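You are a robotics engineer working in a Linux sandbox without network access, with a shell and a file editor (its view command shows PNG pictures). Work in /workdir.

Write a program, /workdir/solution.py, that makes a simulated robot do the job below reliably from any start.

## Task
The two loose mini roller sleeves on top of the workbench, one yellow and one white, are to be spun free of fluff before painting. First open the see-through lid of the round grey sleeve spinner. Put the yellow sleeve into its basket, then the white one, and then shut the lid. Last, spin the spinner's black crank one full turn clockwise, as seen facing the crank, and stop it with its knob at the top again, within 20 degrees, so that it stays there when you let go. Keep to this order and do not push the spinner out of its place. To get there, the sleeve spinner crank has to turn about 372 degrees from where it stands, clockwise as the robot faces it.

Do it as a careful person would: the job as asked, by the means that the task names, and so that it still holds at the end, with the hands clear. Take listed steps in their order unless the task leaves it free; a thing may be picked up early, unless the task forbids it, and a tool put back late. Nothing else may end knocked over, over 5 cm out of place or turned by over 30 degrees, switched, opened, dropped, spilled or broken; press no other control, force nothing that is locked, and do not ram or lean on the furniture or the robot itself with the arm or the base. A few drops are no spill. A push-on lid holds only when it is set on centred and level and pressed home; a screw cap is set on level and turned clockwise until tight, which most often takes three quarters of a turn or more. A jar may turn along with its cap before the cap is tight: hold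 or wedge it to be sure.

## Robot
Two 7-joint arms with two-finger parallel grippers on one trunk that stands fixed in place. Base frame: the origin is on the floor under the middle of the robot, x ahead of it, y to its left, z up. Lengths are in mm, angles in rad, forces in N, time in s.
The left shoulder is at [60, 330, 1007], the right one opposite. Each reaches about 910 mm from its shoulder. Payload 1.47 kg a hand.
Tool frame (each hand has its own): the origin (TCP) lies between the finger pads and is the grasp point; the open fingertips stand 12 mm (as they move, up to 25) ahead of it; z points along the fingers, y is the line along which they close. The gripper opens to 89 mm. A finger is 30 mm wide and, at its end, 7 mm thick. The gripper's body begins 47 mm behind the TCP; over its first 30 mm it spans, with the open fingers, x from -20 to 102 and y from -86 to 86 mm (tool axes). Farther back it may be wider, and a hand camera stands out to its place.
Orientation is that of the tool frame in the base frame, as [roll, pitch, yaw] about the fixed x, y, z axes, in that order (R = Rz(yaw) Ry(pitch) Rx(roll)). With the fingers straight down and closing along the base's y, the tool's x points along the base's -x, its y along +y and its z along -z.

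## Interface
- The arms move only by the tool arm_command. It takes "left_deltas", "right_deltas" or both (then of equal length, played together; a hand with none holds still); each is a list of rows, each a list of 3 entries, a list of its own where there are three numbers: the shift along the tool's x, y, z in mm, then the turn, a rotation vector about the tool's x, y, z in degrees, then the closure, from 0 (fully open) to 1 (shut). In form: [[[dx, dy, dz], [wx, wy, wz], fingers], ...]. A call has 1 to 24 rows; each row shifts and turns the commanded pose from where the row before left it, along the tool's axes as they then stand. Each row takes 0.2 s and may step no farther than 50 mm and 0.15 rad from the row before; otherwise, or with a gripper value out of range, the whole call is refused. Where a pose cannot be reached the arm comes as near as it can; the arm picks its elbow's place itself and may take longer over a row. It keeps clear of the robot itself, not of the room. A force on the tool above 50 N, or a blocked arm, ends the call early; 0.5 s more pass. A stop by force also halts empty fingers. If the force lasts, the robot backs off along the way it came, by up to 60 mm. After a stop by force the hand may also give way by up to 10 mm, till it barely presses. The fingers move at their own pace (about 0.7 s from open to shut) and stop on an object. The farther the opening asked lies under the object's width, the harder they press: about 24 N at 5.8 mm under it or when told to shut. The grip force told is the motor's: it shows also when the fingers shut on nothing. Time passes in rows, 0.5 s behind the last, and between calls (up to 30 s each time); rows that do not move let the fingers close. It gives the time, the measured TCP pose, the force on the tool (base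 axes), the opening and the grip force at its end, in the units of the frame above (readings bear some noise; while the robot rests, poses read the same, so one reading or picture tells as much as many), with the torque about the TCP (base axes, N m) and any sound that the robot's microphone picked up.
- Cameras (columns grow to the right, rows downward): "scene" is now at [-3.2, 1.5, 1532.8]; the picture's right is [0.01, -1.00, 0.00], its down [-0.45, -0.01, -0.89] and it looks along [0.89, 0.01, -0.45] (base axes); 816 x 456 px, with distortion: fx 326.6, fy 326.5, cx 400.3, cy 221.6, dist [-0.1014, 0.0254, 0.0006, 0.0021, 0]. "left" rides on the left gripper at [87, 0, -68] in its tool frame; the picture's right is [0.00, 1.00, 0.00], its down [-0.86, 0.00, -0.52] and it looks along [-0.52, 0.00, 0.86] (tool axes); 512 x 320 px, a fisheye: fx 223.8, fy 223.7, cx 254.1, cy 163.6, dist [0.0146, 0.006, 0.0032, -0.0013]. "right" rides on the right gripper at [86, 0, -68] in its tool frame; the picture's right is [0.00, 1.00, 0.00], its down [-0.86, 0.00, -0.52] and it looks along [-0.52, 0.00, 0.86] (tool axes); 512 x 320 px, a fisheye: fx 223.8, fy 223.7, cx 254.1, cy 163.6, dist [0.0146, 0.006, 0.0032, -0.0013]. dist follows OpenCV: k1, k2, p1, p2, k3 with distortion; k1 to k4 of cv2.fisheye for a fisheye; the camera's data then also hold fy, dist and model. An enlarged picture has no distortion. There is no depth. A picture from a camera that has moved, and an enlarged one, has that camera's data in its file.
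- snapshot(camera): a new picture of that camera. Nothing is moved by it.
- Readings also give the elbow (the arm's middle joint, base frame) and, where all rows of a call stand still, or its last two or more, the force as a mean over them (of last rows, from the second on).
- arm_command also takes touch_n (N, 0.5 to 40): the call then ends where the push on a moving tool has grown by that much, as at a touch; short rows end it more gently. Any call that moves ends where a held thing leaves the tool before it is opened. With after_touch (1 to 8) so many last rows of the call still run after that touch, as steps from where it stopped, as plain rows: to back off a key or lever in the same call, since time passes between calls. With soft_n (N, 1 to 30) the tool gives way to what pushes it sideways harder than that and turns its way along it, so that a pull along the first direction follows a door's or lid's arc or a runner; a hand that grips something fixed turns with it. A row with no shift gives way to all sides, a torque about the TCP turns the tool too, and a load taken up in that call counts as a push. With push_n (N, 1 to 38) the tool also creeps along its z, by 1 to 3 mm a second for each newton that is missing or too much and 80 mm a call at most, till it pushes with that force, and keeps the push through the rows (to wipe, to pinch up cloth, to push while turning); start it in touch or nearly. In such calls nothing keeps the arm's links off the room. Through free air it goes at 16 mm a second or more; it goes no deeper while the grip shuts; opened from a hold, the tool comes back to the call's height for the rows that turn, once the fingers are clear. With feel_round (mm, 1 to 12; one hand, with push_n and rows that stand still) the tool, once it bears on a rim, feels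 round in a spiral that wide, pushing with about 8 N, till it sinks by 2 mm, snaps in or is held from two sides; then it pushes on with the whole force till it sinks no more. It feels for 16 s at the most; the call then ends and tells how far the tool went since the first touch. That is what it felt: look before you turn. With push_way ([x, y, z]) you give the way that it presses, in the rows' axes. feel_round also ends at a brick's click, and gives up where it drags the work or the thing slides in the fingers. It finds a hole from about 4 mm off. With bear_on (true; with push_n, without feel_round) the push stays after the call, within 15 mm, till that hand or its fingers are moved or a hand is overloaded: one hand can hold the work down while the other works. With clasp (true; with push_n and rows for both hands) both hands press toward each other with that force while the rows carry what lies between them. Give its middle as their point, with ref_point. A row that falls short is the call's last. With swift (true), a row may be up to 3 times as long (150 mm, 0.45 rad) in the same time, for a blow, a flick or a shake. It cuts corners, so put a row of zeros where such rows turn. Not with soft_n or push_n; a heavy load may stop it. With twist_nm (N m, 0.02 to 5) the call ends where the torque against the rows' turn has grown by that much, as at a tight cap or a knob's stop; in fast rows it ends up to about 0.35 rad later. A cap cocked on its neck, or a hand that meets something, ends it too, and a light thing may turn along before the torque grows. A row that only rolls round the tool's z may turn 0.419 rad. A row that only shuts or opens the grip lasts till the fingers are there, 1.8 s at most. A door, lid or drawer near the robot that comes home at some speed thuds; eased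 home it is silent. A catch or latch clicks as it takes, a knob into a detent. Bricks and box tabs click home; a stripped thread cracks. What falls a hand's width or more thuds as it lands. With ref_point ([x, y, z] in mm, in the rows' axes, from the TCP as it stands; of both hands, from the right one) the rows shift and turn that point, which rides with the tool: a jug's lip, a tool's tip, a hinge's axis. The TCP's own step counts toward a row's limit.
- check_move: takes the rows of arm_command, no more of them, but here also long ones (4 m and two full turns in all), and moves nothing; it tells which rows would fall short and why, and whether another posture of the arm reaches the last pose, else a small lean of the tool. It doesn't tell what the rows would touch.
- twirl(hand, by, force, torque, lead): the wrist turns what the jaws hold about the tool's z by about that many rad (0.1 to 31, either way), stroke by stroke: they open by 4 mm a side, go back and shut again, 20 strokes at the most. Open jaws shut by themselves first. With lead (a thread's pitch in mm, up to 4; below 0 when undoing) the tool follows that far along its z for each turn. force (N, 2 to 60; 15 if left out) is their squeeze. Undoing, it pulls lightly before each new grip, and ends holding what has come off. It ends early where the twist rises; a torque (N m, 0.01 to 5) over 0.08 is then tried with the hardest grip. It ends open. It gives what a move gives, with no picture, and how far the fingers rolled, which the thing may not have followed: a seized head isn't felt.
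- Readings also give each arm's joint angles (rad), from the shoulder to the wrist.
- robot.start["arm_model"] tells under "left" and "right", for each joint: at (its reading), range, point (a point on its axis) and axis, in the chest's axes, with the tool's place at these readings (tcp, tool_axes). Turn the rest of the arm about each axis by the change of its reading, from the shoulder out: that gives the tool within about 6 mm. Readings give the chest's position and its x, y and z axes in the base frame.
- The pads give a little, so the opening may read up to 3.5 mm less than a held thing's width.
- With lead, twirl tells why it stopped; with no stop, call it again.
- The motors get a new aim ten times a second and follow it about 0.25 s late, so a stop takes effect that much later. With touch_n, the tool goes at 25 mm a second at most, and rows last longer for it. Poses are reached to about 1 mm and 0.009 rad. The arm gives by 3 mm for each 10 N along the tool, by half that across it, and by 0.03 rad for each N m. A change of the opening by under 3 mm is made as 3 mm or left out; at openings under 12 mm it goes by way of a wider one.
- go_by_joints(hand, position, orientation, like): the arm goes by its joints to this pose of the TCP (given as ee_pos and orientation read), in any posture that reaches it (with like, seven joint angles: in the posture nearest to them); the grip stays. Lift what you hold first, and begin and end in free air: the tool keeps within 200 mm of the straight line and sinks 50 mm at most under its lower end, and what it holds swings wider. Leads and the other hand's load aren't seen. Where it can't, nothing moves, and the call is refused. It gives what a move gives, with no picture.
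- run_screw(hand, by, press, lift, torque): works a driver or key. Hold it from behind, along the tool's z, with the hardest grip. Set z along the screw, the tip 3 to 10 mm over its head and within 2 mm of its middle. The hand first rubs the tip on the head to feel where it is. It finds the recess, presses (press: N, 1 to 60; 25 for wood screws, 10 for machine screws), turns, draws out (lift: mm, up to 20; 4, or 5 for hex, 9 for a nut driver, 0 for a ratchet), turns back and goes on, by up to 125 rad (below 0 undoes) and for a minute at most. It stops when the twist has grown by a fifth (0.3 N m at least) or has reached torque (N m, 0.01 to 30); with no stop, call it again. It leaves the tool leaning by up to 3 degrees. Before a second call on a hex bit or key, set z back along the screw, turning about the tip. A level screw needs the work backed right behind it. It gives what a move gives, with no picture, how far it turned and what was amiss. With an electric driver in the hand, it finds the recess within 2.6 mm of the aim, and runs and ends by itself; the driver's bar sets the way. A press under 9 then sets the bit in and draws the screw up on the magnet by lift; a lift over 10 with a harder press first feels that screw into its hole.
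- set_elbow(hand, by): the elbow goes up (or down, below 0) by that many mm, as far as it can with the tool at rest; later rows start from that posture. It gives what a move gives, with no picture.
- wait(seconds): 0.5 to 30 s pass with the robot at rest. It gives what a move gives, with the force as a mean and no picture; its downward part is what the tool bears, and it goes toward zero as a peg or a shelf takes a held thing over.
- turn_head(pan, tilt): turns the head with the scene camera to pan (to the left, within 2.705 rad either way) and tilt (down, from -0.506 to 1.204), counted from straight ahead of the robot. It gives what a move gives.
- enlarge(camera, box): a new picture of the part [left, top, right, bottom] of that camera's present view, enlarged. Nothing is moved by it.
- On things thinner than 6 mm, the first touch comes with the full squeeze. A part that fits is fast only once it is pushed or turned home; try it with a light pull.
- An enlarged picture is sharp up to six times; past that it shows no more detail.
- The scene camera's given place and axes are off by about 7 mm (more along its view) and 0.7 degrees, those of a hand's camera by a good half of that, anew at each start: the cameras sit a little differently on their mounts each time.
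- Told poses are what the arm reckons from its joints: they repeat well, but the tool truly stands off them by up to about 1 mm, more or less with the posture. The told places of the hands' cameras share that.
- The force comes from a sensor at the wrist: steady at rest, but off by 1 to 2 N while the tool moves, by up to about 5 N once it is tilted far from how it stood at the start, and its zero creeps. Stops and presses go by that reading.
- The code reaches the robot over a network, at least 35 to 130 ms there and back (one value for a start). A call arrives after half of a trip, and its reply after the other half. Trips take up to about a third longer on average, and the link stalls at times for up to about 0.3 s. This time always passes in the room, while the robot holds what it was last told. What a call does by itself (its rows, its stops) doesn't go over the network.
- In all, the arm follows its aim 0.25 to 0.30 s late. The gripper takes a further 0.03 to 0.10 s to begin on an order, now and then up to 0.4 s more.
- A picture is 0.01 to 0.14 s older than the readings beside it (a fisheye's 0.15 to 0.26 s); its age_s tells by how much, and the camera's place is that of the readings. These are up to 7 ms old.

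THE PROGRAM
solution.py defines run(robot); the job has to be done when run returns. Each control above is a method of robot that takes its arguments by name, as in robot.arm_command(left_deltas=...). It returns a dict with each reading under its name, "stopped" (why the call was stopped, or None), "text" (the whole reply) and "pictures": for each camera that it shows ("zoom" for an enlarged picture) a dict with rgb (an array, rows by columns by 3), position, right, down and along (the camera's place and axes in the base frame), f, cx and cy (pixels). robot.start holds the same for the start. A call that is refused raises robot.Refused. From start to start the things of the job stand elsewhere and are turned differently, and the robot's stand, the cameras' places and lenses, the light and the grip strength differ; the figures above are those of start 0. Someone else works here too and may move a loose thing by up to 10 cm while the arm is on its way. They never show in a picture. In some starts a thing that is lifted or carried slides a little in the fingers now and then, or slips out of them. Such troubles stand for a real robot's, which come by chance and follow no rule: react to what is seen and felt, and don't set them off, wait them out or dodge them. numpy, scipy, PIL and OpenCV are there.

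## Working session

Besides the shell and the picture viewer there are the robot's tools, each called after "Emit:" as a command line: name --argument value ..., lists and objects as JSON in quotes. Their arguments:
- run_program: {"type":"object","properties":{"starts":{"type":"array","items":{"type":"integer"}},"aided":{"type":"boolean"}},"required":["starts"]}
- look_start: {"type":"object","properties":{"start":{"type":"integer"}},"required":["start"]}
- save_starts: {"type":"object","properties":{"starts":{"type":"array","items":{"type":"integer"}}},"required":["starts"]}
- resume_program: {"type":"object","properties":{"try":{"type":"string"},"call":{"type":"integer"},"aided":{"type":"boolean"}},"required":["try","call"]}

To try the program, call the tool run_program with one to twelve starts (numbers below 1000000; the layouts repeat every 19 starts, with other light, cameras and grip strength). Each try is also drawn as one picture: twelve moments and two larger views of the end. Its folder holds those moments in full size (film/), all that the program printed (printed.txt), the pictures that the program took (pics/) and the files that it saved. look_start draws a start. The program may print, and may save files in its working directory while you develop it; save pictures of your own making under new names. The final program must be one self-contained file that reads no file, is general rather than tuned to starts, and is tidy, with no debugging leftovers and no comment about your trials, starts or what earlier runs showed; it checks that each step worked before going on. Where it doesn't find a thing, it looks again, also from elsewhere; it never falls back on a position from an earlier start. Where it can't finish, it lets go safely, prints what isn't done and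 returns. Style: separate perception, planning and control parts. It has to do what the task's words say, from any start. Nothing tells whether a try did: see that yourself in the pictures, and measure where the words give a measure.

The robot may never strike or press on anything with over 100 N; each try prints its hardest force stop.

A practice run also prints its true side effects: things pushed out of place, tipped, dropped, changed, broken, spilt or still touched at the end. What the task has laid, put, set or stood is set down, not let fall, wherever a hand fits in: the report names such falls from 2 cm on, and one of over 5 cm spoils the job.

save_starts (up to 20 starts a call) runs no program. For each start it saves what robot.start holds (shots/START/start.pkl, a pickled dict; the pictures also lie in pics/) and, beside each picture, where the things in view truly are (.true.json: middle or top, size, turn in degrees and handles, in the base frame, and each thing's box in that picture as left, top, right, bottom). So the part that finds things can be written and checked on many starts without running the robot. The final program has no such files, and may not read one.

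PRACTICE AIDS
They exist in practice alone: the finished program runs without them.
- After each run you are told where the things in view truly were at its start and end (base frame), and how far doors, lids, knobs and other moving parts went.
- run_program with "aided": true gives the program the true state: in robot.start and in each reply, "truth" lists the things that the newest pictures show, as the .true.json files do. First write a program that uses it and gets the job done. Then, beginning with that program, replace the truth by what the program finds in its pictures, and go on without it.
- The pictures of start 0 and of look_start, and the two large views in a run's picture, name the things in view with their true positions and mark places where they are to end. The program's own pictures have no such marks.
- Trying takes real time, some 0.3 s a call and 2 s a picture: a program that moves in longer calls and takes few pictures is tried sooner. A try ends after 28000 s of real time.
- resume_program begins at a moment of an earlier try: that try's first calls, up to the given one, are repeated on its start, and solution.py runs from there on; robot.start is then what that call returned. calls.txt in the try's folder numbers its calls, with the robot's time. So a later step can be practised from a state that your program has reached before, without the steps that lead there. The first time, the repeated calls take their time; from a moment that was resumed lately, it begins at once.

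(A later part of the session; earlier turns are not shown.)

View /workdir/dev/out.png

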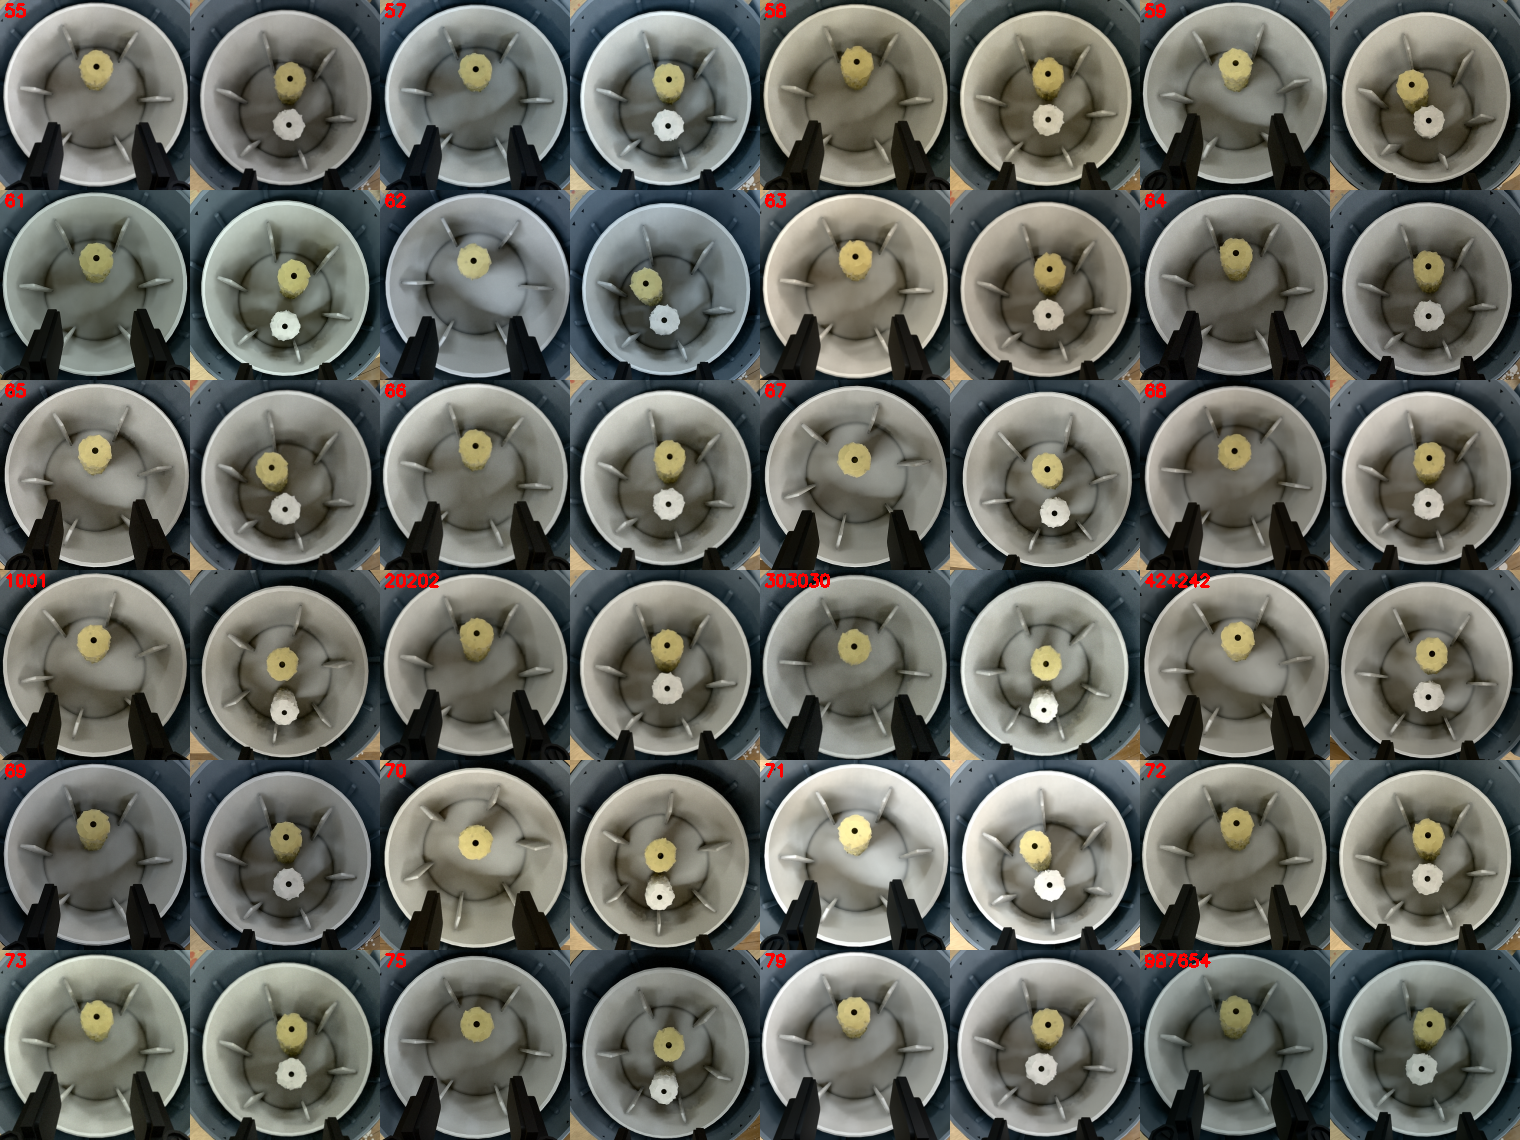

